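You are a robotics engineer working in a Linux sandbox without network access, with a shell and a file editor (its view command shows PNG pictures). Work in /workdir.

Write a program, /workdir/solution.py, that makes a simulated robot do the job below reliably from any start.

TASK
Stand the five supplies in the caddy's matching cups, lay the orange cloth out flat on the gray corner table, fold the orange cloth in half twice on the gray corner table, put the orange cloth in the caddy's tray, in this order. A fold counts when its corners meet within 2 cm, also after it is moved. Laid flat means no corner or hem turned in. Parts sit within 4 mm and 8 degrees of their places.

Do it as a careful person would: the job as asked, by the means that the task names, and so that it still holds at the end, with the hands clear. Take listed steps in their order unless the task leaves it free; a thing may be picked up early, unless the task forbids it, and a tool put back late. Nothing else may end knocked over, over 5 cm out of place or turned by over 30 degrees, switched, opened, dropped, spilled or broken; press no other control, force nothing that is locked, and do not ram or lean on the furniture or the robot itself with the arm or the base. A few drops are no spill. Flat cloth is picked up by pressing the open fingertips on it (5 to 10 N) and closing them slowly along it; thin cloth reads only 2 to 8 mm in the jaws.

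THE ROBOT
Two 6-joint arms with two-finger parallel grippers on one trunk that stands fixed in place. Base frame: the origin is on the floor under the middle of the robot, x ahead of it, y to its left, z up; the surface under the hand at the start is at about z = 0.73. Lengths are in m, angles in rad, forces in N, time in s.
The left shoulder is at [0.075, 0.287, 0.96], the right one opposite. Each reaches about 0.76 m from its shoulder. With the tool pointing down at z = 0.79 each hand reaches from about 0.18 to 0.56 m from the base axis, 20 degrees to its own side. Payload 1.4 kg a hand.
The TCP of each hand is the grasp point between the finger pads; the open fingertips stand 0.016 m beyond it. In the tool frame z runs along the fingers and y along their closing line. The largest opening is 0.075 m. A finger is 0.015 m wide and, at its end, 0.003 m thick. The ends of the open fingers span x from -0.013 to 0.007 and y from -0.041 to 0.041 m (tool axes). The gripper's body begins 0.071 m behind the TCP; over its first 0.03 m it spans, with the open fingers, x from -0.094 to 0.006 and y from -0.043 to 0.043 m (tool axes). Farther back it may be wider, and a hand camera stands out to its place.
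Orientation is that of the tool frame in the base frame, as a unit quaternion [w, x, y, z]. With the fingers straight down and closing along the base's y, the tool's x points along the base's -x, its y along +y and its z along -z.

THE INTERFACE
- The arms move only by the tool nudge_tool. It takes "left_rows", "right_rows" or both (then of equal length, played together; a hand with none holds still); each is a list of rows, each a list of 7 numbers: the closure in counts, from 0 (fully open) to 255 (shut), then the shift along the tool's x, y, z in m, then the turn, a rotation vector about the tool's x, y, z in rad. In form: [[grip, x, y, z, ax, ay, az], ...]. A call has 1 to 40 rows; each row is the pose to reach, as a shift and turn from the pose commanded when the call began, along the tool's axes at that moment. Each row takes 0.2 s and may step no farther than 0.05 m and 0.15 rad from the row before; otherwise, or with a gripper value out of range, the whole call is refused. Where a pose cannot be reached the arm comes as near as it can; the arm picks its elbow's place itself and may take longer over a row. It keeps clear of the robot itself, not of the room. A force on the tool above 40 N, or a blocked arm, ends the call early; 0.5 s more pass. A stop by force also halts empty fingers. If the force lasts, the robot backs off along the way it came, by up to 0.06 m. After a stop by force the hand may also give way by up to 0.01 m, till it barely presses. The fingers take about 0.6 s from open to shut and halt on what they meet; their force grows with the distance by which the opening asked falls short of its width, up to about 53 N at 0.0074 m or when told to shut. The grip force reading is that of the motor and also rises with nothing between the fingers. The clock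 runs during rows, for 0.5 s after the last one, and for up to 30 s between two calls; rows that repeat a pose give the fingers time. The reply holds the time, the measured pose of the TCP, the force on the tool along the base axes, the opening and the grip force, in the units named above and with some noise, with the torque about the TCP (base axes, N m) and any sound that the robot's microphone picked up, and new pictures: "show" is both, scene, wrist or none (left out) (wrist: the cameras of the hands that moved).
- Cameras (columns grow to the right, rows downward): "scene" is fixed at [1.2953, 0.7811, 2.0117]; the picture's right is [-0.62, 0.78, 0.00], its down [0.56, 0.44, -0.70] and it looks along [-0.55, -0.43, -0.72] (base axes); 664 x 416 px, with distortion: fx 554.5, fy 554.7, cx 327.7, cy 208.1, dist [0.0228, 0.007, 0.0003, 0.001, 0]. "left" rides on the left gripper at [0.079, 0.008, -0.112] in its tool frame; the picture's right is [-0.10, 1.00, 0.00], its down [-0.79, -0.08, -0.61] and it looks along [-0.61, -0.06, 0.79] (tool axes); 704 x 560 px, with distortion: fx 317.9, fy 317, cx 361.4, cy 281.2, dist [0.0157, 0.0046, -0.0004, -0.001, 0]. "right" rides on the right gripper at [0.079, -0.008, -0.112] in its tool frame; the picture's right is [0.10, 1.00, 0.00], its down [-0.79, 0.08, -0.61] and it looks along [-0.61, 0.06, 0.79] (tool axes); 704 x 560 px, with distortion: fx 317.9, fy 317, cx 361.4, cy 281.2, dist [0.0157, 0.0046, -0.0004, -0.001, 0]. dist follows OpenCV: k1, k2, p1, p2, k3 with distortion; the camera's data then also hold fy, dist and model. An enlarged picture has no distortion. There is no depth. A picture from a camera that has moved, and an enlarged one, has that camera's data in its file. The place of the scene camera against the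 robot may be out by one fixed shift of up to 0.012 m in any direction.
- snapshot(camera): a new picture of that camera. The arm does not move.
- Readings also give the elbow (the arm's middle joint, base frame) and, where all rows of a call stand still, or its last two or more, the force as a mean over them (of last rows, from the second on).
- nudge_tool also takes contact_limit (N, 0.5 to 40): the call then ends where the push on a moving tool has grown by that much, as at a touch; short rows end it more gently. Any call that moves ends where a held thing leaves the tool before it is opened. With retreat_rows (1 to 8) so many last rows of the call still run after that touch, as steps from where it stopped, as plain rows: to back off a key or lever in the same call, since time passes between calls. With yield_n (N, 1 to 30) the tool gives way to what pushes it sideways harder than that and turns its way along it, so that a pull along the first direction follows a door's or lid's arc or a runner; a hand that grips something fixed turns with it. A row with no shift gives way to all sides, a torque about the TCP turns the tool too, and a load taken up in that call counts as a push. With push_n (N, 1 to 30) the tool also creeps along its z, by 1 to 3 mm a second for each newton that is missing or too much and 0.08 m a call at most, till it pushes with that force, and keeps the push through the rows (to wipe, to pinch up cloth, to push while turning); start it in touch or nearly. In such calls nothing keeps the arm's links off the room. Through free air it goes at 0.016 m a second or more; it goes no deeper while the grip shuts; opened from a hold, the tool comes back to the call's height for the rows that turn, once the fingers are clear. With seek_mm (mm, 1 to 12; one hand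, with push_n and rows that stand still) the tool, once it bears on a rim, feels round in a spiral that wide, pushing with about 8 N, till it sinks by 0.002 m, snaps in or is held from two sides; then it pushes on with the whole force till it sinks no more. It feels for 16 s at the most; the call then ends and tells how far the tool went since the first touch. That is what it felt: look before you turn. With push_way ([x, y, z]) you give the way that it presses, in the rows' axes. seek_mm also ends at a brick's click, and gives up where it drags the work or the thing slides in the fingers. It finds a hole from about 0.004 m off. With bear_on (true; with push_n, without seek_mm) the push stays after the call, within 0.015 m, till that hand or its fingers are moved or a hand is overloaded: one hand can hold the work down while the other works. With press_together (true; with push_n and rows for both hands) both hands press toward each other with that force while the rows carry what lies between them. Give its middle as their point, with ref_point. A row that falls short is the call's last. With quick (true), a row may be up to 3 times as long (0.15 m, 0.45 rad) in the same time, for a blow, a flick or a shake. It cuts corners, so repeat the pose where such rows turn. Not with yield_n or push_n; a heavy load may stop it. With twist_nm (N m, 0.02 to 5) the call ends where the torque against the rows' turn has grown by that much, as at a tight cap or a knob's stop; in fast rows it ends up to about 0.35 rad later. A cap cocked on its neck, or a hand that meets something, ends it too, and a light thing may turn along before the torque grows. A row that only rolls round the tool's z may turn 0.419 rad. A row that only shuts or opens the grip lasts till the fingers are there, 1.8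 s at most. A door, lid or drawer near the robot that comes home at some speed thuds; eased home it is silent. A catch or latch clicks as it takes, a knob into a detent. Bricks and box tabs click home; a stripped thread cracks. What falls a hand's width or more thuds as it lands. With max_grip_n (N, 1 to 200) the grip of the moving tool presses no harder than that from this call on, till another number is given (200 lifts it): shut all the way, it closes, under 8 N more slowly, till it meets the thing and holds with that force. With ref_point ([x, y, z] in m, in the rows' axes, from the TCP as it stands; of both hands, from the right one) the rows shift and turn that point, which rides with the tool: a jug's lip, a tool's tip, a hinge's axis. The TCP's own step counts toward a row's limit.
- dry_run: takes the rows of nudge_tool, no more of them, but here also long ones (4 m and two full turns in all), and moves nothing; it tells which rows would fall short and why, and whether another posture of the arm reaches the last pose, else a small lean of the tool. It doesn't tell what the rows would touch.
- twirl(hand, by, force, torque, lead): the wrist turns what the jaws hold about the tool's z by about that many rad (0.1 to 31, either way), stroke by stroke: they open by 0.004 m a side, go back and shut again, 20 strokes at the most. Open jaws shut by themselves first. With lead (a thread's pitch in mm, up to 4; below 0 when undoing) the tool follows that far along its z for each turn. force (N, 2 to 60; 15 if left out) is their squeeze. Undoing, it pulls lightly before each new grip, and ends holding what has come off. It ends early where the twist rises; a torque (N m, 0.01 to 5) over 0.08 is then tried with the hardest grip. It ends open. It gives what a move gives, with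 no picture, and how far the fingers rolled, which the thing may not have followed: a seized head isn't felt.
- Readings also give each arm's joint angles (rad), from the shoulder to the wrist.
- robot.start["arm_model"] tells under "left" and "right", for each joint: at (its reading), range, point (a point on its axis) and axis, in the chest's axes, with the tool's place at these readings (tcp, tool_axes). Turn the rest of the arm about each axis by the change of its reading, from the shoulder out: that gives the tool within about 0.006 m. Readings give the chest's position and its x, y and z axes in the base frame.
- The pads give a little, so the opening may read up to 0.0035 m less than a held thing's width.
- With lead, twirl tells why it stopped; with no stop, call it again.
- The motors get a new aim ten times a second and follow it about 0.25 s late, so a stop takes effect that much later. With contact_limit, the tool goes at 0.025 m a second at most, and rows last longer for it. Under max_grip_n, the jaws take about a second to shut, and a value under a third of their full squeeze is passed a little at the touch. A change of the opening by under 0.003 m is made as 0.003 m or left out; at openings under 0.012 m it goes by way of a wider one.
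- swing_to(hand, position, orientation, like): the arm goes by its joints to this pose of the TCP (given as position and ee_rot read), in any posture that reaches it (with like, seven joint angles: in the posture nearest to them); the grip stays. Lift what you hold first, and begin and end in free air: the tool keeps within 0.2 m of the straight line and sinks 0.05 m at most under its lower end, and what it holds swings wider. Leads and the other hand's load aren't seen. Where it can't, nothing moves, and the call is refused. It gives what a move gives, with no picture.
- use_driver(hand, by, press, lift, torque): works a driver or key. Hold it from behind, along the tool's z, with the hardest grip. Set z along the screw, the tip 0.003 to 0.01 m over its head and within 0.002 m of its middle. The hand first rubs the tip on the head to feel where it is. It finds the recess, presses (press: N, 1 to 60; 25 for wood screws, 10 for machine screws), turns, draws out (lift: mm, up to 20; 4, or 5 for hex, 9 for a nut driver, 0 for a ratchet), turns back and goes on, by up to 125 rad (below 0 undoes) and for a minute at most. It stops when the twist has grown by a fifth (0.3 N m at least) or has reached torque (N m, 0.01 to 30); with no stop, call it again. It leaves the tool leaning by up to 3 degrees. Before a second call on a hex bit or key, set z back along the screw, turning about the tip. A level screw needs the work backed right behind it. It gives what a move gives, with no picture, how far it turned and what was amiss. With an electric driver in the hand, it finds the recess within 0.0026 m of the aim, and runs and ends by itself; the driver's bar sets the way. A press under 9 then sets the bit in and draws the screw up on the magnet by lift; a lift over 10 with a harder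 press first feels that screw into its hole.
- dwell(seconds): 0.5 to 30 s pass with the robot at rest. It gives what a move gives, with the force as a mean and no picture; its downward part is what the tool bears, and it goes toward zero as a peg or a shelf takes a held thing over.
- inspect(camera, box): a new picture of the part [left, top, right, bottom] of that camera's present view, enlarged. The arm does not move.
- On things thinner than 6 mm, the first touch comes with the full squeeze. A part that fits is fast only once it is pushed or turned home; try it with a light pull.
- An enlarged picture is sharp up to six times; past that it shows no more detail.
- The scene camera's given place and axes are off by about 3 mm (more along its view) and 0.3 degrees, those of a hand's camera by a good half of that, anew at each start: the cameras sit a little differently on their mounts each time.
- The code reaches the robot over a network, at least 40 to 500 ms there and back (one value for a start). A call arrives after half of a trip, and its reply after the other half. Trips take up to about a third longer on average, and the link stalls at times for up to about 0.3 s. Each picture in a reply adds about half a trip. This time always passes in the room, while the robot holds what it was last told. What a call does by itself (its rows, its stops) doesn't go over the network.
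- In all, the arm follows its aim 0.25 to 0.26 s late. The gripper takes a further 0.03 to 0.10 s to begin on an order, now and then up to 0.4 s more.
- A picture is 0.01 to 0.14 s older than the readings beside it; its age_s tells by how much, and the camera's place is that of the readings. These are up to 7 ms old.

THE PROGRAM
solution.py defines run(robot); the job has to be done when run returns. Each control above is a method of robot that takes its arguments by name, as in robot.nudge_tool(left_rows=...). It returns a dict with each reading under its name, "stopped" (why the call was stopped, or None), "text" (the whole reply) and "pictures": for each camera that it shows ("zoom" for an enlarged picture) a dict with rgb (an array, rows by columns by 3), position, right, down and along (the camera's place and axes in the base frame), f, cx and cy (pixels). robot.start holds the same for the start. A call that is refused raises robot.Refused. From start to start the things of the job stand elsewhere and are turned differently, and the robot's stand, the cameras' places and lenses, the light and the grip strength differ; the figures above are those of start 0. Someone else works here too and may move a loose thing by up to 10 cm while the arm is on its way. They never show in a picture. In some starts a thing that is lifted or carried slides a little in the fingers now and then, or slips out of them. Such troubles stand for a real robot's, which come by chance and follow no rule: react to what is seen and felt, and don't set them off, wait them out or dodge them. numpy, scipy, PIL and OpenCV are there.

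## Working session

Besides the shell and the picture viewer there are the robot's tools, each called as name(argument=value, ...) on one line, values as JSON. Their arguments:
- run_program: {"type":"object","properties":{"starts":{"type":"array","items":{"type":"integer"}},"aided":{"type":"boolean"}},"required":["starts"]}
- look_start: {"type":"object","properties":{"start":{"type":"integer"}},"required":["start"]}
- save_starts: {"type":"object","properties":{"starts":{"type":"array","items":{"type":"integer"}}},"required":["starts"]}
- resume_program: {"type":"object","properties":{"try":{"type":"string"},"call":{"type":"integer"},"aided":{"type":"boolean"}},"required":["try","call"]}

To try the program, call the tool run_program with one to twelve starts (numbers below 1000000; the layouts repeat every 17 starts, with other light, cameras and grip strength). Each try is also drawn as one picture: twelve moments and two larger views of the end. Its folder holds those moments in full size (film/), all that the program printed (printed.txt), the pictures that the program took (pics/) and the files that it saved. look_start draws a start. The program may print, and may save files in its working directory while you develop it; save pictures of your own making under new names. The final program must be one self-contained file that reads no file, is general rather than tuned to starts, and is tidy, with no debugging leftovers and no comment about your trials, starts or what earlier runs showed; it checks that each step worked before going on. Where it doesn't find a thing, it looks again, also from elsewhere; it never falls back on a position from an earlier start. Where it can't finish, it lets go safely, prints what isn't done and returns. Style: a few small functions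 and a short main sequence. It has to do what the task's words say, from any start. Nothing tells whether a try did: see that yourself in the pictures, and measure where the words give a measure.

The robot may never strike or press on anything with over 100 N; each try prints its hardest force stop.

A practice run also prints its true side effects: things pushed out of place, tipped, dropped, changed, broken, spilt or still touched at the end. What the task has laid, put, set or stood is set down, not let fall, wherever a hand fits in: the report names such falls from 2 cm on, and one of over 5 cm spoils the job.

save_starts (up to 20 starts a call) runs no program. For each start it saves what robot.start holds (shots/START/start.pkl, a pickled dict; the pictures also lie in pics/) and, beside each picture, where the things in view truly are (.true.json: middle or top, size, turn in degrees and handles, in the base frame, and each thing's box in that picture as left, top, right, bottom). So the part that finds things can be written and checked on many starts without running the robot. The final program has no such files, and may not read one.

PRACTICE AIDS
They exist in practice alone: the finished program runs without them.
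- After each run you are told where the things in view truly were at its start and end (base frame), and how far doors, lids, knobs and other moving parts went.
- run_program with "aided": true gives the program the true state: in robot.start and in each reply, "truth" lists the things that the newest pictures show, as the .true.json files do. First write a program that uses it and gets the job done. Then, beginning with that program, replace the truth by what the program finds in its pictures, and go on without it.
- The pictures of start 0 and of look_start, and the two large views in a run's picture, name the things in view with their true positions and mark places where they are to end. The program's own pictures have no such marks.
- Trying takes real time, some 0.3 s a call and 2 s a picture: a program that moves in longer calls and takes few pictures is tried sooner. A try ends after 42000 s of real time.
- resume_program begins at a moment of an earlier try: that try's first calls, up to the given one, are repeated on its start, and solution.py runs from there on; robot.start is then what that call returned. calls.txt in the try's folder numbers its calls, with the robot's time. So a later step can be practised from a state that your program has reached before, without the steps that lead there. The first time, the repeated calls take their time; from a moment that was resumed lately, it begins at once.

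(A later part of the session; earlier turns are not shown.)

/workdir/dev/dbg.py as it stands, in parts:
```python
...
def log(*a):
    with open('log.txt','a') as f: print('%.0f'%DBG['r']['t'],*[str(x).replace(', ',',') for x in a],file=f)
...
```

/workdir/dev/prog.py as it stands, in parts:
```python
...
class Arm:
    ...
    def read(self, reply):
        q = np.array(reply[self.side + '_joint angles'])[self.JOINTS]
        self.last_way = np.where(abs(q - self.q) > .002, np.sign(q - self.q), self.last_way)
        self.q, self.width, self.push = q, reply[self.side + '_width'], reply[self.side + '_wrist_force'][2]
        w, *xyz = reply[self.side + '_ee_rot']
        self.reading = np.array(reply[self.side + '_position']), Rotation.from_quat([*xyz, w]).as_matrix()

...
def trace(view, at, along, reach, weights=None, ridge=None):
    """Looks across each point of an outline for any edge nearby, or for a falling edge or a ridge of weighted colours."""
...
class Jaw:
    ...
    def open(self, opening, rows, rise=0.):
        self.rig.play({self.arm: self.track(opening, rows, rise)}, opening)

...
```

View /workdir/dev/s1.png

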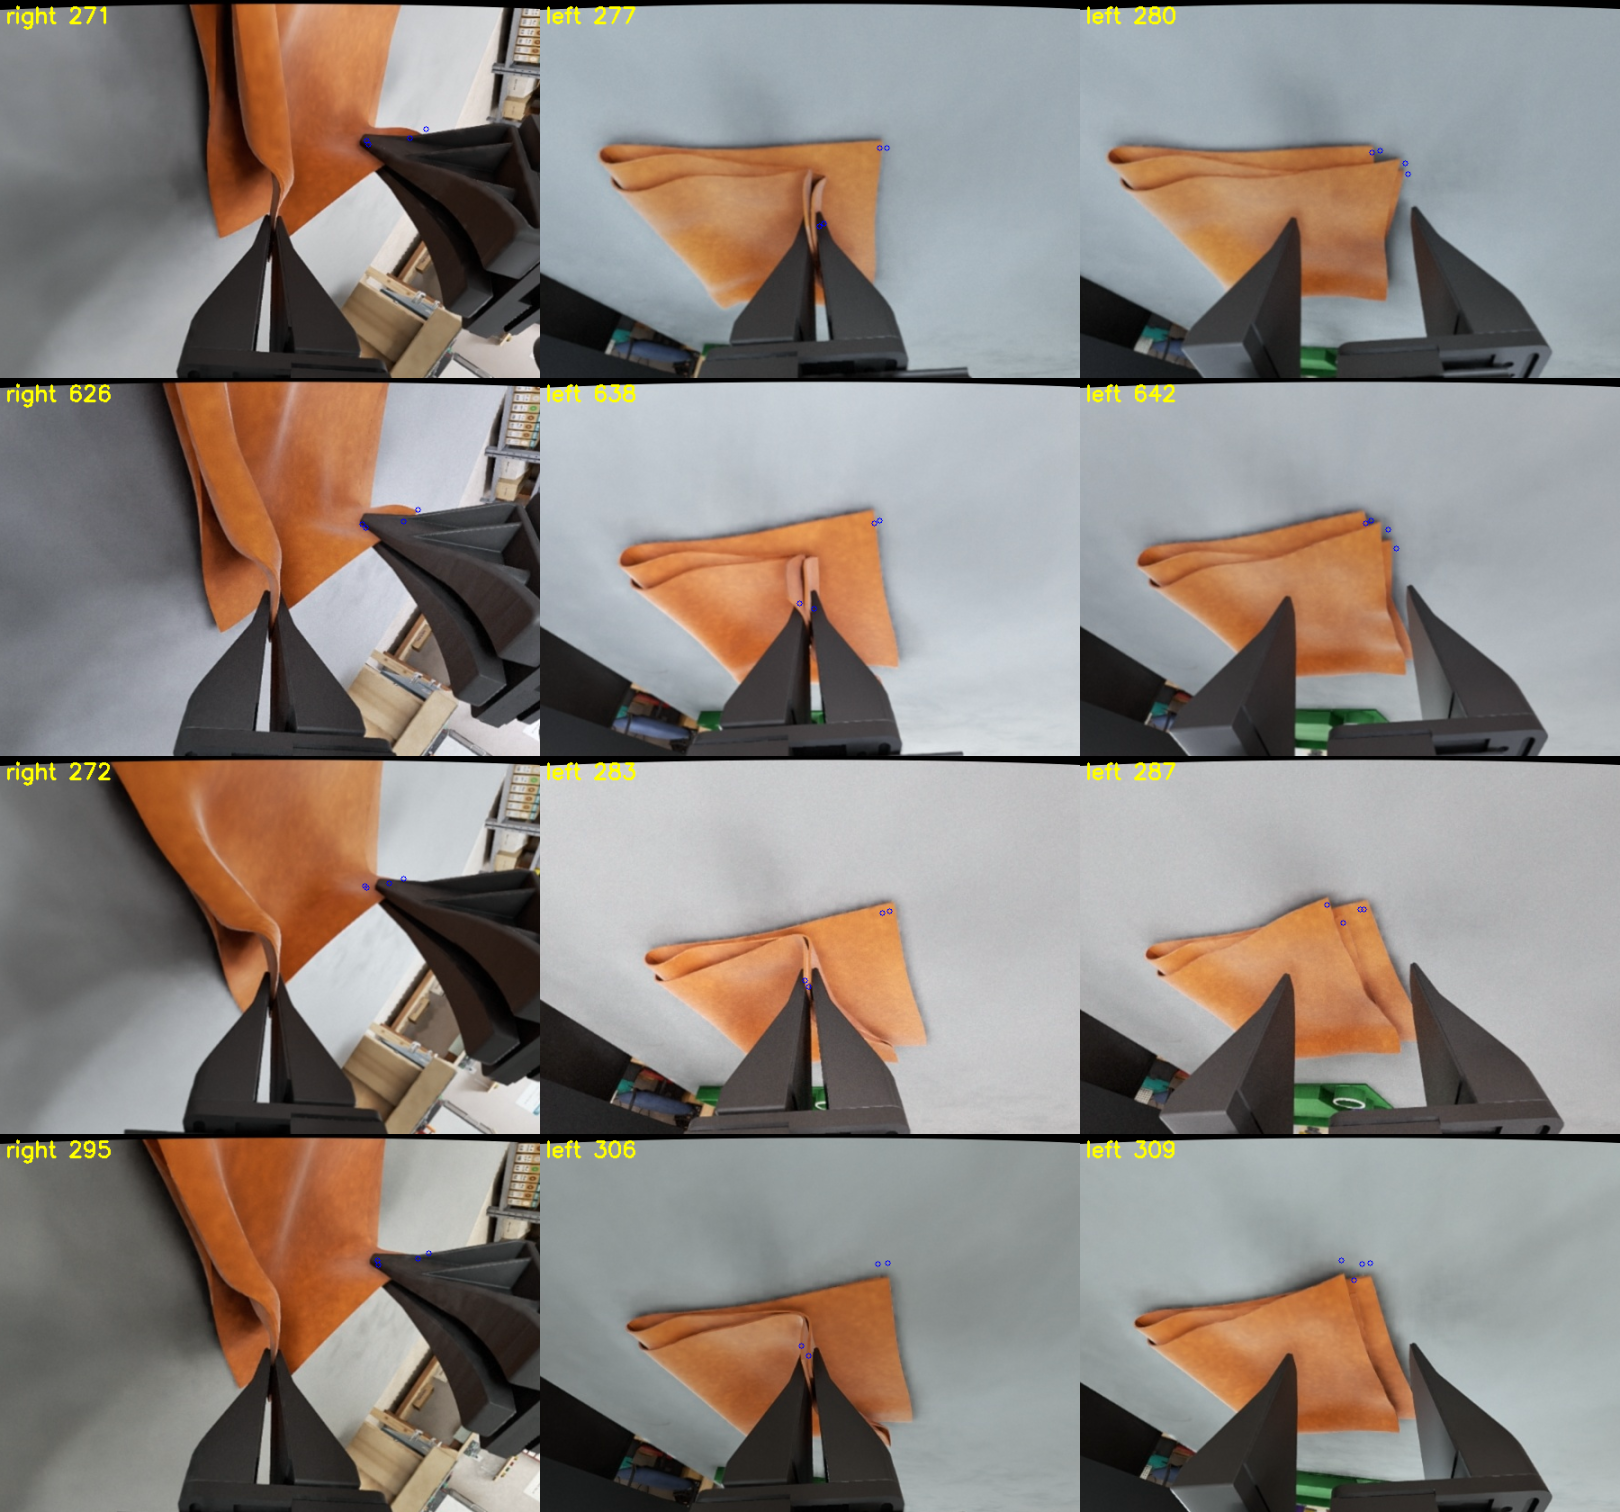

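```bash
cd /workdir && cat > dev/z6.py <<'E'
import glob,re,sys,numpy as np
np.set_printoptions(precision=0,suppress=True,linewidth=220)
rows=[]
for run in sys.argv[1:]:
    for d in sorted(glob.glob(f'runs/{run}_start*')):
        try: L=open(d+'/log.txt').read()
        except: continue
        if 'opened' not in L or 'MOVE l stopped' in L: continue
        f=lambda p:np.array(eval(re.findall(p,L)[-1]),float)
        T=f(r'opening.* T (\[\[.*?\]\])').mean(0); O=f(r'opened (\[\[.*?\]\])'); top,bot=O[:2].mean(0),O[2:].mean(0)
        a=re.findall(r'aim far \[(\d+),(\d+)\] go \[(-?\d+),(-?\d+)\] h (\d+)',L[L.rindex('clamped'):])
        t0=float(re.findall(r'(\d+)   aim',L[L.rindex('clamped'):])[1]); tr=[l for l in open(d+'/trace.txt') if t0+.4<float(l.split()[1])<t0+7 and '| l [' in l and '| r [' in l]
        z=[np.array(re.findall(r'\| l \[(.*?)\]',l)[0].split(),float) for l in tr]; zr=[np.array(re.findall(r'\| r \[(.*?)\]',l)[0].split(),float) for l in tr]
        rows.append((top[0]-T[0]-T[2],d[5:].ljust(12),'off %3d'%(top-bot)[0],'span',f(r'span (\[.*?\])'),' '.join(f'{x}>{g},h{h}' for x,y,g,gy,h in a),'|',*[((p-z[-1])*1e3)[[0,2]] for p in z[:-1]],'r',(zr[-1]-z[-1])*1e3))
for r in sorted(rows): print('%3d'%r[0],*r[1:])
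E
python dev/z6.py 039 040 041
```

```text
 -1 039_start331 off  -4 span [ -6. -95.  25.] 467>132,h103 468>30,h49 468>6,h24 468>3,h27 468>1,h26 | [0. 1.] [1. 0.] r [  12. -109.    4.]
  1 041_start600 off  -8 span [ -12. -108.   20.] 464>130,h102 462>24,h52 460>4,h25 459>4,h24 459>1,h23 | [-1. -1.] [ 1. -1.] r [  19. -120.    4.]
  2 039_start306 off   1 span [ -10. -103.   24.] 467>132,h103 464>21,h50 464>11,h26 464>7,h24 464>0,h24 | [-1.  1.] [1. 0.] r [  15. -111.    8.]
  2 041_start602 off -13 span [ -10. -100.   25.] 474>137,h102 474>30,h52 468>4,h22 469>7,h23 471>3,h23 | [4. 2.] [4. 1.] r [  19. -112.    6.]
  3 041_start606 off  -2 span [  -7. -103.   29.] 465>127,h103 466>31,h51 465>1,h25 465>3,h25 465>3,h25 | [0. 0.] [0. 0.] r [  14. -119.   -1.]
  4 039_start261 off  -6 span [ -7. -84.  25.] 472>133,h103 472>29,h50 472>3,h25 472>4,h25 472>2,h24 | [-1.  0.] [1. 0.] r [ 14. -99.  -1.]
  4 040_start430 off   1 span [-10. -96.  22.] 460>124,h104 458>23,h48 458>13,h25 459>8,h25 459>1,h26 | [-2.  0.] [0. 0.] r [  13. -105.   10.]
  4 041_start607 off   4 span [ -12. -102.   27.] 463>126,h102 461>25,h50 461>10,h23 461>2,h25 461>1,h25 | [1. 0.] [1. 0.] r [  19. -117.    6.]
  5 040_start514 off   1 span [ -10. -104.   23.] 468>134,h103 466>28,h49 462>-1,h25 | [-1.  0.] [0. 0.] r [  20. -116.    5.]
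  6 040_start427 off   4 span [ -9. -93.  25.] 469>136,h101 466>22,h52 460>6,h26 460>5,h25 460>-1,h24 | [-1.  1.] [1. 1.] r [  12. -104.    1.]
  6 040_start553 off  -1 span [ -6. -89.  21.] 468>134,h102 467>28,h51 467>3,h25 467>5,h25 467>0,h25 | [-3.  0.] [-1.  0.] r [  12. -101.    6.]
  6 041_start604 off  -5 span [-10. -96.  22.] 462>126,h102 463>28,h52 462>3,h26 462>4,h24 462>1,h24 | [-2. -1.] [-2. -1.] r [  18. -109.    3.]
  7 040_start453 off   0 span [-10. -95.  25.] 460>126,h103 457>23,h50 456>10,h25 456>6,h25 456>-1,h24 | [0. 0.] [0. 0.] r [  16. -107.    7.]
  8 040_start471 off   0 span [ -7. -83.  25.] 467>133,h103 467>29,h51 466>3,h25 467>6,h24 467>1,h25 | [-1.  1.] [0. 0.] r [ 14. -98.   4.]
  9 039_start388 off   2 span [  -8. -102.   25.] 470>134,h102 468>27,h49 467>4,h25 468>4,h25 468>0,h25 | [0. 1.] [0. 0.] r [  14. -115.    7.]
  9 041_start594 off   0 span [  -7. -100.   19.] 474>139,h98 471>27,h53 469>0,h25 470>1,h25 469>1,h25 | [-1.  1.] [ 0. -1.] r [  18. -114.    4.]
  9 041_start605 off   0 span [ -9. -91.  28.] 463>128,h104 460>20,h51 448>2,h26 449>4,h26 450>5,h26 | [-2.  1.] [1. 0.] r [  12. -101.   10.]
  9 041_start603 off   0 span [  -9. -107.   17.] 469>133,h103 466>29,h51 464>1,h25 | [1. 0.] [ 1. -1.] r [  19. -122.    6.]
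 10 039_start370 off  -2 span [ -8. -98.  25.] 476>141,h102 476>26,h52 473>7,h26 473>3,h25 473>-1,h25 | [-3.  0.] [0. 0.] r [  12. -110.    4.]
 10 040_start571 off  11 span [-10. -98.  24.] 464>136,h102 462>25,h51 458>0,h25 458>1,h25 459>3,h25 | [-5.  0.] [-1.  0.] r [  15. -110.    7.]
 10 040_start491 off  13 span [-10. -87.  24.] 459>128,h102 457>27,h50 457>3,h24 457>4,h25 457>2,h24 | [0. 1.] [1. 1.] r [  17. -100.    4.]
 11 041_start601 off   0 span [  -8. -101.   22.] 466>128,h102 465>27,h51 459>1,h25 | [-3.  1.] [ 0. -1.] r [  10. -112.    6.]
 13 041_start608 off   7 span [ -14. -110.   23.] 464>130,h103 459>19,h51 458>14,h23 458>6,h24 459>0,h23 | [0. 3.] [1. 1.] r [  16. -121.    7.]
 14 041_start409 off  -1 span [-11. -90.  28.] 476>142,h100 477>30,h51 477>3,h25 477>4,h25 477>3,h24 | [-1.  3.] [0. 0.] r [  19. -107.    3.]
 15 040_start409 off   6 span [-13. -99.  23.] 468>137,h103 467>26,h51 457>-1,h27 | [0. 0.] [ 0. -1.] r [  19. -111.    5.]
 19 040_start534 off  12 span [ -9. -95.  24.] 464>133,h102 464>27,h51 457>-1,h24 453>-2,h24 451>-1,h23 | [2. 3.] [1. 1.] r [  16. -107.    1.]
 22 041_start496 off  16 span [ -10. -104.   21.] 471>138,h101 469>25,h51 466>1,h25 | [-2.  3.] [0. 1.] r [  18. -119.    4.]
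```

```bash
cd /workdir; ls; wc -l src/*; cat src/g_fold.py
```

```text
dev
pics
runs
shots
solution.py
src
start0
  587 src/a_base.py
  165 src/b_find.py
  111 src/c_plan.py
  244 src/d_supplies.py
  100 src/e_see.py
  194 src/f_touch.py
  288 src/g_fold.py
   26 src/h_main.py
 1715 total


# ---------------------------------------------------------------- folding the cloth and putting it away

AHEAD, ASIDE = way(0), way(np.pi / 2)
TRAY = np.array([0, -.035, 0])


def folding_place(rig):
    """Where the flat cloth lies for the first fold: well on the table and just clear of the caddy."""
    origin, axes = rig.caddy
    caddy_left = (origin + box((-PLATE[0], PLATE[0]), (-PLATE[1], PLATE[1]), [0]) @ axes.T)[:, 1].max()
    return np.array([.4, max(caddy_left + .195, .22), TABLE])


def move_together(jaws, stops, step):
    jaws[0].rig.move({jaw.arm: list(poses) for jaw, poses in zip(jaws, zip(*stops))}, step=step)


class FirstFold:
    """Both hands pinch up the ends of the middle line, let the halves hang, and trail them down toward the robot."""
    TILT, HANG = .3, .178
    TRAIL = (.166, .158), (.108, .125), (.063, .075), (.018, .028), (0, .01)  # the fingertips' distance from the end, and height

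    def __init__(self, rig):
        self.rig, self.jaws = rig, [Jaw(rig, arm, 1, 3) for arm in (rig.right, rig.left)]
        self.end = folding_place(rig) + [-.015, .005, 0]

    def __call__(self):
        bring(self.rig, folding_place(self.rig), -.15, .03)
        park(self.rig, self.rig.left)
        self.take()
        self.lay()
        self.let_go()

    def take(self):
        """One hand pinches after the other, so that the second finds the pleat that the first has raised."""
        rig, cloth, room = self.rig, self.rig.cloth, Room(self.rig, .05)
        hems, aside, grips, hovers = cloth.corners[[[0, 1], [3, 2]]], np.cross(UP, cloth.ahead), [], []
        for jaw, hem, out in zip(self.jaws, hems, (-aside, aside)):
            over = lambda point, height: stance(room, jaw.arm, point, heading_of(aside), self.TILT, height, (0, .15, .45, 1.2))
            spot, jaw.arm.opening = hem.mean(0) - .018 * out, .04
            grips.append(over(spot, 0)[1])
            hovers.append([over(spot - .08 * grips[-1][:, 2], height) for height in (.19, .07)])
        move_together(self.jaws, zip(*hovers), .04)
        hems[1] += np.outer([.012, -.012], cloth.ahead)  # the first pinch draws these corners in
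        self.pleat(rig.right, hems[0], -aside, grips[0], .04, 8)
        self.pleat(rig.left, hems[1], aside, grips[1], .046, 6)
        self.swings = [np.arcsin(-axes[2, 0]) for axes in grips]

    def pleat(self, arm, hem, out, axes, opening, force):
        """Pinches just inside the middle of the hem; a pleat that comes out lopsided is spread and pinched anew."""
        rig, along, lead = self.rig, unit(hem[1] - hem[0]), .0005
        for _ in range(3):
            middle = hem_middle(rig.look(arm), hem, out)
            pinch(rig, arm, middle + lead * along - .018 * out, axes, opening, force)
            ends = hem_ends(rig.look(arm), middle + np.outer([-.135, .135], along), out)
            lopsided = 0 if ends is None else np.diff(norm((ends - fingertip(arm.pose))[:, :2]))[0]
            if abs(lopsided) < .011:
                return
            rig.press(arm, force)
            rig.set_fingers([arm], opening, 8)
            rig.press(arm, -force)
            rig.move({arm: [raised(arm.pose, .02), arm.leaned(tip_at(middle - .04 * axes[:, 2], axes, .07))]}, step=.02)
            lead += .003 * np.sign(lopsided)
        raise Failed('the cloth was not pinched at its middle')

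    def lay(self):
        right, left = (fingertip(jaw.arm.pose) for jaw in self.jaws)
        middle, yaw, half = (right + left) / 2, heading_of(left - right) - np.pi / 2, norm((left - right)[:2]) / 2 - .0005
        start = self.end + self.HANG * AHEAD

        def poses(point, height, heading, slope):
            return [jaw.pose(point + sign * half * way(heading + np.pi / 2), height, heading, slope, swing)
                    for jaw, sign, swing in zip(self.jaws, (-1, 1), self.swings)]

        lifting = [poses(middle, .09, yaw, 1.48)]
        lifting += [poses(middle + t * (start - middle), self.HANG, (1 - t) * yaw, 1.31 - .35 * t) for t in (0, .33, .67, 1, 1)]
        laying = [poses(self.end + left * AHEAD, height, 0, min(.7 + 2 * left, .96)) for left, height in self.TRAIL]
        move_together(self.jaws, lifting, .025)
        move_together(self.jaws, laying, .015)
        self.rig.settle({jaw.arm: pose for jaw, pose in zip(self.jaws, poses(self.end, .004, 0, .7))}, .004, 1)

    def let_go(self):
        rig, tips = self.rig, [jaw.tip for jaw in self.jaws]
        rig.play({jaw.arm: jaw.track(.024, 3) for jaw in self.jaws}, .024)
        rig.move({jaw.arm: [jaw.arm.leaned(jaw.at(tip - .025 * AHEAD, tip[2] - TABLE + .0075, jaw.arm.pose[1]))]
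                  for jaw, tip in zip(self.jaws, tips)}, step=.005)
        rig.move({arm: [arm.leaned((arm.pose[0] + up * UP, turn(pitch * ASIDE) @ arm.pose[1])) for up, pitch in ((.02, 0), (.11, .3))]
                  for arm in rig.arms}, step=.03)
        park(rig, *rig.arms)


class SecondFold:
    """The strip is laid lengthwise with its folded edge on the right. The right hand lifts its near end by that edge,
    the left one slips a finger under the end and clamps it by the hems, and both turn it over onto the far end."""
    PLACE, INSET, DEPTH, OVERHANG = np.array([.535, .29, TABLE]), .03, .033, .022
    SWING, PITCH, LANE, LEAD, BITE, LOW, TAUT = .38, 1.69, .3, .018, .008, .025, .006
    LANDING = np.array([.004, .008, 0])  # how much farther than it lies in the jaws the corner falls from the fingertip

    def __init__(self, rig):
        self.rig, self.jaws = rig, [Jaw(rig, rig.right, 1), Jaw(rig, rig.left, -1)]
        self.right, self.left = self.jaws

    def __call__(self):
        self.line_up()
        strip = self.rig.cloth
        self.yaw = heading_of(strip.ahead)
        nose = strip.corners[0] + self.INSET * strip.ahead
        scoop(self.right, nose, self.yaw + np.pi / 2, self.BITE, nose + .008 * strip.ahead + .11 * np.cross(UP, strip.ahead))
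        self.clamp()
        self.turn_over()
        self.let_go()

    def line_up(self):
        """Turns the strip by pulling its left end toward the robot, then shifts it."""
        strip = self.rig.cloth
        if strip.size[0] < strip.size[1]:
            swivel(self.rig, -.079 * way(strip.yaw + np.pi / 2), 1.5)
        bring(self.rig, self.PLACE, 0, (.02, .025))
        if not self.rig.cloth.folded(1) or self.rig.cloth.size[0] < self.rig.cloth.size[1]:
            raise Failed('the strip did not turn')
        park(self.rig, self.rig.left)

    def clamp(self):
        rig, right, left, ahead, aside = self.rig, self.right, self.left, way(self.yaw), way(self.yaw + np.pi / 2)
        lifted = right.pose(right.tip - .006 * aside, .05, 1.4, .6, roll=.15)
        right.move([lifted], .01)
        rig.settle({rig.right: lifted}, .003, 2)
        rig.left.opening, held = .065, right.tip
        left.move([left.pose(held - .06 * ahead + .1 * aside, .1, self.yaw, 1.22, .7),
                   left.pose(held - .065 * ahead + .06 * aside, .04, self.yaw, .84, .7)], .04)
        corner = corner_in(rig.look(rig.left), held - .045 * ahead + .11 * aside, aside - ahead)
        if corner is None:
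            raise Failed('the near corner was not seen')
        self.yaw = heading_of(corner - held) - np.pi / 2 - np.arcsin(self.INSET / norm((corner - held)[:2]))
        ahead, aside = way(self.yaw), way(self.yaw + np.pi / 2)
        gate = held - (self.INSET + .015) * ahead + .029 * aside
        left.touch_down(left.pose(gate, 0, self.yaw, .7, .79))
        height = left.tip[2] - TABLE + .008  # pushed along the table, the finger would jam
        rig.press(rig.left, -2)

        def thread(point, swing, step):
            pose = left.pose(point, height, self.yaw, .7, swing)
            if rig.move({rig.left: [pose]}, step=step):
                raise Failed('the finger caught under the cloth')
            return {rig.left: pose}

        rig.settle(thread(gate, .79, .01))
        thread(gate + (self.DEPTH + .011) * ahead, .79, .006)
        for overhang, swing in (.055, .5), (self.OVERHANG, self.SWING):
            seen = corner_in(rig.look(rig.left), corner, aside - ahead)
            corner = corner if seen is None else seen
            target = thread(corner + self.DEPTH * ahead - overhang * aside, swing, .008)
        rig.settle(target, .004, 1)
        self.flap = np.array([(left.tip - corner) @ ahead, (corner - left.tip) @ aside, 0])
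        left.shut(.012)
        self.span = (right.tip - left.tip) @ turn(self.yaw * UP)

    def poses(self, point, height, pitch, roll, slope, yaw=0., floor=.022):
        """Both hands' poses with the left fingertip over the point and the end of the strip rolled over so far."""
        offset = self.span[0] * (np.cos(roll) * way(yaw) - np.sin(roll) * UP) + self.LEAD * roll / np.pi * way(yaw)
        offset -= np.sqrt((norm(self.span) + self.TAUT) ** 2 - offset @ offset) * way(yaw + np.pi / 2)
        return (self.right.pose(point + offset, max(height + offset[2], floor), 1.4, slope, roll=roll),
                self.left.pose(point, height, yaw, pitch, self.SWING))

    def aim(self):
        """Where the left fingertip belongs, by the far corner as it now lies."""
        seen = corner_in(self.rig.look(self.rig.left), self.far, AHEAD + ASIDE)
        self.far = self.far if seen is None else seen
        return self.far - self.flap - self.LANDING

    def turn_over(self):
        """Draws the strip toward the robot, which straightens it and brings its far end in reach, then folds it over."""
        lane = lambda x: np.array([x, self.LANE, TABLE])
        drawn = self.poses(lane(.237), .092, 1.43, 1.05, .44)
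        move_together(self.jaws, [self.poses(self.left.tip - .02 * AHEAD, .06, .96, .44, .58, self.yaw),
                                  self.poses(lane(.3), .08, 1.22, .79, .49), drawn, drawn,
                                  self.poses(lane(.298), .103, 1.57, 1.66, .44)], .02)
        self.far = lane(.467) + self.flap[1] * ASIDE
        end = self.aim()
        move_together(self.jaws, [self.poses(end - .07 * AHEAD, .085, self.PITCH, 2.36, .56),
                                  self.poses(end - .03 * AHEAD, .05, self.PITCH, 2.88, .73)], .015)
        down = self.poses(self.aim(), self.LOW, self.PITCH, np.pi, .84, floor=.035)
        move_together(self.jaws, [down], .01)
        self.rig.settle({jaw.arm: pose for jaw, pose in zip(self.jaws, down)}, .004, 2)

    def let_go(self):
        """The right hand slips out first; the left one then sets its corner on the far one and lets it fall forward."""
        rig, right, left = self.rig, self.rig.right, self.rig.left
        Jaw(rig, right, -1).open(.022, 3)
        rig.move({right: [(right.pose[0] - .04 * right.pose[1][:, 2], right.pose[1])]}, step=.007)
        rig.move({right: [right.leaned(raised(right.pose, .1))]}, step=.04)
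        for _ in range(3):
            off = level(self.aim() - self.left.tip, 0)
            if norm(off) < .003:
                break
            self.left.move([(left.pose[0] + off, left.pose[1])], .01)
        self.left.open(.06, 6, .008)
        self.left.move([raised(left.pose, .03), left.leaned(raised(left.pose, .1))], .02)
        park(rig, *rig.arms)


class Stowing:
    """The right hand clamps the packet by its right edge and trails it low over the tray's left wall."""
    PLACE, YAW, DEPTH, HEIGHT = np.array([.37, .285, TABLE]), -.42, .004, .05

    def __init__(self, rig):
        self.rig, self.jaw = rig, Jaw(rig, rig.right, -1)

    def __call__(self):
        bring(self.rig, self.PLACE, self.YAW, .03)
        park(self.rig, self.rig.left)
        packet = self.rig.cloth
        heading, aside = heading_of(packet.ahead) + np.pi / 2, np.cross(UP, packet.ahead)
        across = packet.points[abs((packet.points - packet.middle) @ packet.ahead) < .02] @ aside
        half = packet.middle @ aside - across.min()
        scoop(self.jaw, packet.middle - .009 * packet.ahead - half * aside, heading, self.DEPTH, packet.middle + .035 * aside)
        park(self.rig, self.rig.left)
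        self.carry(heading, half)
        self.let_go()

    def carry(self, heading, half):
        jaw, (origin, axes), start = self.jaw, self.rig.caddy, self.jaw.tip
        self.back = -axes[:, 0]
        end, final = origin + axes @ (TRAY + [half - self.DEPTH - .002, -.014, 0]), heading_of(self.back)
        at = lambda back, height, slope: jaw.pose(end + back * self.back, height, final, slope)
        halfway = jaw.pose((start + end + .19 * self.back) / 2, self.HEIGHT, (heading + final) / 2, .75)
        paths = ([jaw.pose(start, self.HEIGHT, heading, .65)], [halfway, at(.19, self.HEIGHT, .85)], [at(.09, self.HEIGHT, .9)],
                 [at(.03, .035, 1), at(0, .014, 1.05)])
        for path, step in zip(paths, (.012, .02, .015, .012)):
            jaw.move(path, step)
            self.rig.settle({jaw.arm: path[-1]}, .005, 1)

    def let_go(self):
        jaw, tip, axes = self.jaw, self.jaw.tip, self.jaw.arm.pose[1]
        out = lambda back, up: jaw.at(tip - back * self.back, tip[2] - TABLE + up, axes)
        jaw.open(.04, 4)
        jaw.move([out(.025, .006), out(.045, .018)], .006)
        jaw.move([out(.05, .04), jaw.arm.leaned(out(.05, .15))], .02)


def lay_flat(rig):
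    """Draws the cloth wholly onto the table."""
    see_cloth(rig, (.5, .33))
    slide(rig, folding_place(rig), -.15)
    if not rig.cloth.folded(0):
        raise Failed('the cloth does not lie flat')


def fold(rig, how, times):
    """Makes one fold, and tries again as long as the cloth has kept its shape."""
    for _ in range(3):
        try:
            how(rig)()
        except Failed:
            set_free(rig)
        if see_cloth(rig, rig.cloth.middle).folded(times):
            return
        if not rig.cloth.folded(times - 1):
            break
    raise Failed('the fold did not come out right')


def fold_once(rig):
    fold(rig, FirstFold, 1)


def fold_again(rig):
    fold(rig, SecondFold, 2)


def put_in_tray(rig):
    swivel(rig, -.068 * way(rig.cloth.yaw + .2), Stowing.YAW + np.pi / 2)
    for _ in range(3):
        view_caddy(rig)
        try:
            Stowing(rig)()
        except Failed:
            set_free(rig)
        packet, (origin, axes) = Outline(view_caddy(rig), TABLE + FLOOR + .01), rig.caddy
        off = abs((packet.middle - origin) @ axes - TRAY)[:2].max() if packet.found else np.inf
        if off < .04:
            return
        park(rig, rig.right)
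        if off < .2 or not see_cloth(rig, rig.cloth.middle).folded(2):
            break
    raise Failed('the cloth does not lie in the tray')
```

```bash
cd /workdir; cat src/f_touch.py; cat src/h_main.py
```

```text
# ---------------------------------------------------------------- sliding, pinching and clamping the cloth

HELD, PRESSING = .001, .03  # the least opening with cloth in the jaws, and the opening for pressing on it


def fingertip(pose):
    return pose[0] + pose[1] @ [np.clip(-.05 * pose[1][2, 0] - .004, -.013, .005), 0, FINGERTIP]


def tip_at(point, axes, height=0.):
    """The pose that has the fingertips so far above this point of the table."""
    return level(point, TABLE + height) - fingertip((0, axes)), axes


def workable(room, arm, pose, margin):
    """Whether the arm reaches the pose, clear of the things on the table and of the robot's own platform."""
    x, _, z = (pose[0] + np.array([CAMERA, [0, 0, -.15]]) @ pose[1].T).T
    return ((x > .202) | (z > .9)).all() and room.gap(pose, TABLE - .007) > .01 and arm.reaches(pose, margin)


def stance(room, arm, point, heading, tilt, height=0., twists=(.45,)):
    """The workable pose with the fingertips over the point, with as little more twist and tilt as may be."""
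    options = sorted(itertools.product(np.arange(-8, 9) * .15, np.arange(0, .86 + 1.5 * height - tilt, .07)),
                     key=lambda option: abs(option[0]) + .8 * option[1])
    for twist in twists:
        for swing, more in options:
            pose = tip_at(point, hand_axes(heading + swing, tilt + more), height)
            if abs(swing) < twist + .01 and workable(room, arm, pose, .1):
                return pose
    raise Failed('the cloth is out of reach')


def press_on(rig, arm, pose, force):
    """Presses the open fingertips on the cloth at this pose. Returns the options that keep up the push in a move."""
    arm.opening = PRESSING
    rig.move({arm: arm.route(raised(pose, .025), TABLE + .13)}, step=.04)
    rig.settle({arm: raised(pose, .01)}, .004, 2)
    rig.move({arm: [pose]}, step=.004)
    pressing = dict(push_n=force, push_way=(-UP @ arm.pose[1]).tolist())
    rig.play({arm: [arm.reading] * 4}, **pressing)
    return pressing


def slide_path(rig, cloth, middle, yaw):
    """The left hand's poses that drag the cloth to this place, from a spot where friction also turns it aright."""
    arm, room, shift, spin = rig.left, Room(rig, PRESSING), level(middle - cloth.middle, 0), yaw - cloth.yaw
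    pull, offsets = turn(-spin / 2 * UP) @ unit(shift), cloth.inner - cloth.middle
    aside = np.clip(norm(cloth.points - cloth.middle).mean() ** 2 * spin / norm(shift), -.1, .1)
    for less, lead in (1, .07), (1, 0), (.6, 0), (.3, -.05), (0, .1):
        offset = offsets[np.argmin(abs(offsets @ np.cross(pull, UP) - less * aside) + .3 * abs(offsets @ pull - lead))]
        heading, path = heading_of(cloth.middle + offset + shift / 2 - arm.shoulder) - spin / 2, []
        with contextlib.suppress(Failed):
            for share in np.linspace(0, 1 + .008 / norm(shift), 5):
                chord = share * np.sinc(share * spin / 2 / np.pi) / np.sinc(spin / 2 / np.pi) * turn((share - 1) * spin / 2 * UP) @ shift
                path.append(stance(room, arm, cloth.middle + chord + turn(share * spin * UP) @ offset, heading + share * spin, 0))
            return path
    raise Failed('the cloth is out of reach')


def slide(rig, middle, yaw):
    """Drags the cloth to this place under the left hand's fingertips, and looks where it has come to lie."""
    arm, path = rig.left, slide_path(rig, rig.cloth, middle, yaw)
    pressing = press_on(rig, arm, path[0], 5)
    rig.move({arm: [raised(pose, fingertip(arm.pose)[2] - TABLE) for pose in path[1:]]}, step=.012, **pressing)
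    rig.move({arm: [raised(arm.pose, .03), arm.leaned(raised(arm.pose, .1))]}, step=.02)
    see_cloth(rig, middle)


def swivel(rig, pivot, yaw):
    """Turns the cloth about a point so far from its middle by pulling at the other side, which keeps the layers together."""
    cloth = rig.cloth
    slide(rig, cloth.middle + pivot - turn((yaw - cloth.yaw) * UP) @ pivot, yaw)


def bring(rig, middle, yaw, within):
    """Slides the cloth till it lies within so much of this place, along x and y."""
    for _ in range(3):
        off, askew = abs(rig.cloth.middle - middle)[:2], abs(rig.cloth.yaw - yaw)
        if (off > within).any() or askew > .22 and norm(off) > .01:
            slide(rig, middle, yaw)


def pinch(rig, arm, spot, axes, opening, force):
    """Presses the open fingertips on the spot and closes them slowly along the cloth."""
    arm.opening = opening
    rig.move({arm: [tip_at(spot, axes, height) for height in (.035, .018)]}, step=.02)
    rig.settle({arm: tip_at(spot, axes, .014)}, .0025)
    rig.settle({arm: tip_at(spot, axes, .008)}, .002, 2)
    rig.move({arm: [tip_at(spot, axes)]}, step=.004)
    for _ in range(3):
        rig.press(arm, force)
        if not rig.set_fingers([arm], 0, max_grip_n=25)['stopped']:
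            rig.press(arm, -force)
            break
        arm.opening = max(arm.width - .004, 0)
    squeeze(rig, arm)


def squeeze(rig, arm):
    rig.set_fingers([arm], 0, 2, max_grip_n=200)
    if arm.width < HELD:
        raise Failed('the fingers missed the cloth')


class Jaw:
    """A hand used like tongs, with the finger on this side of the tool's y axis (1 or -1) underneath the cloth."""
    SLOPE = .45

    def __init__(self, rig, arm, side, firmness=.3):
        self.rig, self.arm, self.side = rig, arm, side
        self.options = sorted(itertools.product(np.arange(-13, 14) * .07, (0, .15, .3, -.2), (0, -.1, .1, -.2, .2, -.3, .3)),
                              key=lambda o: abs(o[0]) + firmness * (abs(o[1]) + abs(o[2])))

    def finger(self, opening):
        return np.array([.005, self.side * (max(opening, .003) / 2 + .003), FINGERTIP])

    @property
    def tip(self):
        return self.arm.pose[0] + self.arm.pose[1] @ self.finger(self.arm.width)

    def at(self, point, height, axes):
        """The pose with the lower fingertip so far above the point."""
        return level(point, TABLE + height) - axes @ self.finger(self.arm.opening), axes

    def axes(self, heading, slope, swing=0., roll=0.):
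        """The jaws' plane falls by `slope` toward `heading`; the fingers are swung within it and rolled about themselves."""
        plane_axes = turn(heading * UP) @ turn([0, slope, 0]) @ turn(self.side * swing * UP)
        return plane_axes @ [[0, 0, 1], [-self.side, 0, 0], [0, -self.side, 0]] @ turn(roll * UP)

    def pose(self, point, height, heading, slope, swing=0., roll=0.):
        """The workable pose there that is nearest to the one asked for."""
        room = Room(self.rig, self.arm.opening + .005)
        for steeper, less, aside in self.options:
            pose = self.at(point, height, self.axes(heading + aside, slope + steeper, swing * (1 - less), roll))
            if min(slope, .5) <= slope + steeper <= max(slope, 1.65) and workable(room, self.arm, pose, .05):
                return pose
        raise Failed('the cloth is out of reach')

    def move(self, poses, step):
        self.rig.move({self.arm: poses}, step=step)

    def touch_down(self, pose):
        """Sets the lower fingertip on the table with a light push."""
        self.move([raised(pose, .018)], .017)
        self.rig.settle({self.arm: raised(pose, .014)}, .003, 3)
        self.move([pose], .004)
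        self.rig.press(self.arm, 2)

    def track(self, opening, rows, rise=0.):
        """The readings that keep the lower fingertip in place, or let it rise, while the fingers go to the opening."""
        tip, axes = self.tip, self.arm.pose[1]
        steps = np.linspace((self.arm.width, 0), (opening, rise), rows + 1)[1:]
        return self.arm.readings_for([(tip + up * UP - axes @ self.finger(width), axes) for width, up in steps])

    def open(self, opening, rows, rise=0.):
        self.rig.play({self.arm: self.track(opening, rows, rise)}, opening)

    def shut(self, rise):
        self.rig.play({self.arm: self.track(.016, 5, rise)}, .016)
        self.rig.set_fingers([self.arm], 0, max_grip_n=25)
        squeeze(self.rig, self.arm)


def scoop(jaw, nose, heading, depth, spot):
    """Clamps a folded edge: the lower fingertip waits on the table before the edge's `nose`, and the left hand,
    pressing on `spot`, slides the cloth `depth` far up the finger, which points toward `heading`."""
    rig, right, left, ahead = jaw.rig, jaw.arm, jaw.rig.left, way(heading)
    right.opening = .05
    waiting = jaw.pose(nose - .019 * ahead, 0, min(heading, 1.4) if jaw.side > 0 else heading, jaw.SLOPE)
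    pushing = stance(Room(rig, .05), left, spot, heading + np.pi, .5, .002, (.3, .75))
    jaw.move(right.route(raised(waiting, .05), TABLE + .17), .045)
    jaw.touch_down(waiting)
    pressing = press_on(rig, left, pushing, 4)
    goal = fingertip(left.pose) @ ahead - gap_before(rig.look(right), jaw.tip, ahead, jaw.side) - depth
    for _ in range(3):
        short = fingertip(left.pose) @ ahead - goal
        if short > .003:
            rig.move({left: [(left.pose[0] - (short + .005) * ahead, left.pose[1])]}, step=.005, **pressing)
    rig.press(right, -2)
    jaw.shut(.006)
    rig.move({left: [raised(left.pose, .02), (left.pose[0] + .03 * ahead + .05 * UP, left.pose[1])]}, step=.02)


def set_free(rig):
    """Lowers whatever the hands hold till it rests, lets go and takes them away."""
    holding_arms = [arm for arm in rig.arms if arm.opening == 0 and arm.width > HELD]
    if holding_arms:
        rig.move({arm: [arm.leaned(tip_at(fingertip(arm.pose), arm.pose[1], .02))] for arm in holding_arms}, step=.01, contact_limit=12)
    for arm in holding_arms:
        rig.set_fingers([arm], min(arm.width + .025, FULL_OPENING), 3)
    rig.move({arm: [arm.leaned((arm.pose[0] - .04 * arm.pose[1][:, 2], arm.pose[1]))] for arm in rig.arms}, step=.01)
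    park(rig, *rig.arms)


# ---------------------------------------------------------------- the job

def find_caddy(rig):
    rig.set_fingers(rig.arms, 0)
    park(rig, *rig.arms)
    for arm in rig.arms:
        calibrate(rig, arm)
        park(rig, arm)


def run(robot):
    rig = Rig(robot)
    steps = [find_caddy, stand_supplies, lay_flat, fold_once, fold_again, put_in_tray]
    try:
        while steps:
            steps[0](rig)
            steps.pop(0)
        park(rig, *rig.arms)
    except (Failed, robot.Refused) as trouble:
        print('Stopped:', trouble)
        with contextlib.suppress(robot.Refused):
            set_free(rig)
    undone = [f'stand the {s.name} in its cup' for s in rig.supplies if not s.done] + [step.__name__.replace('_', ' ') for step in steps]
    print('Not done: ' + ', '.join(undone) if undone else 'Done.')
```

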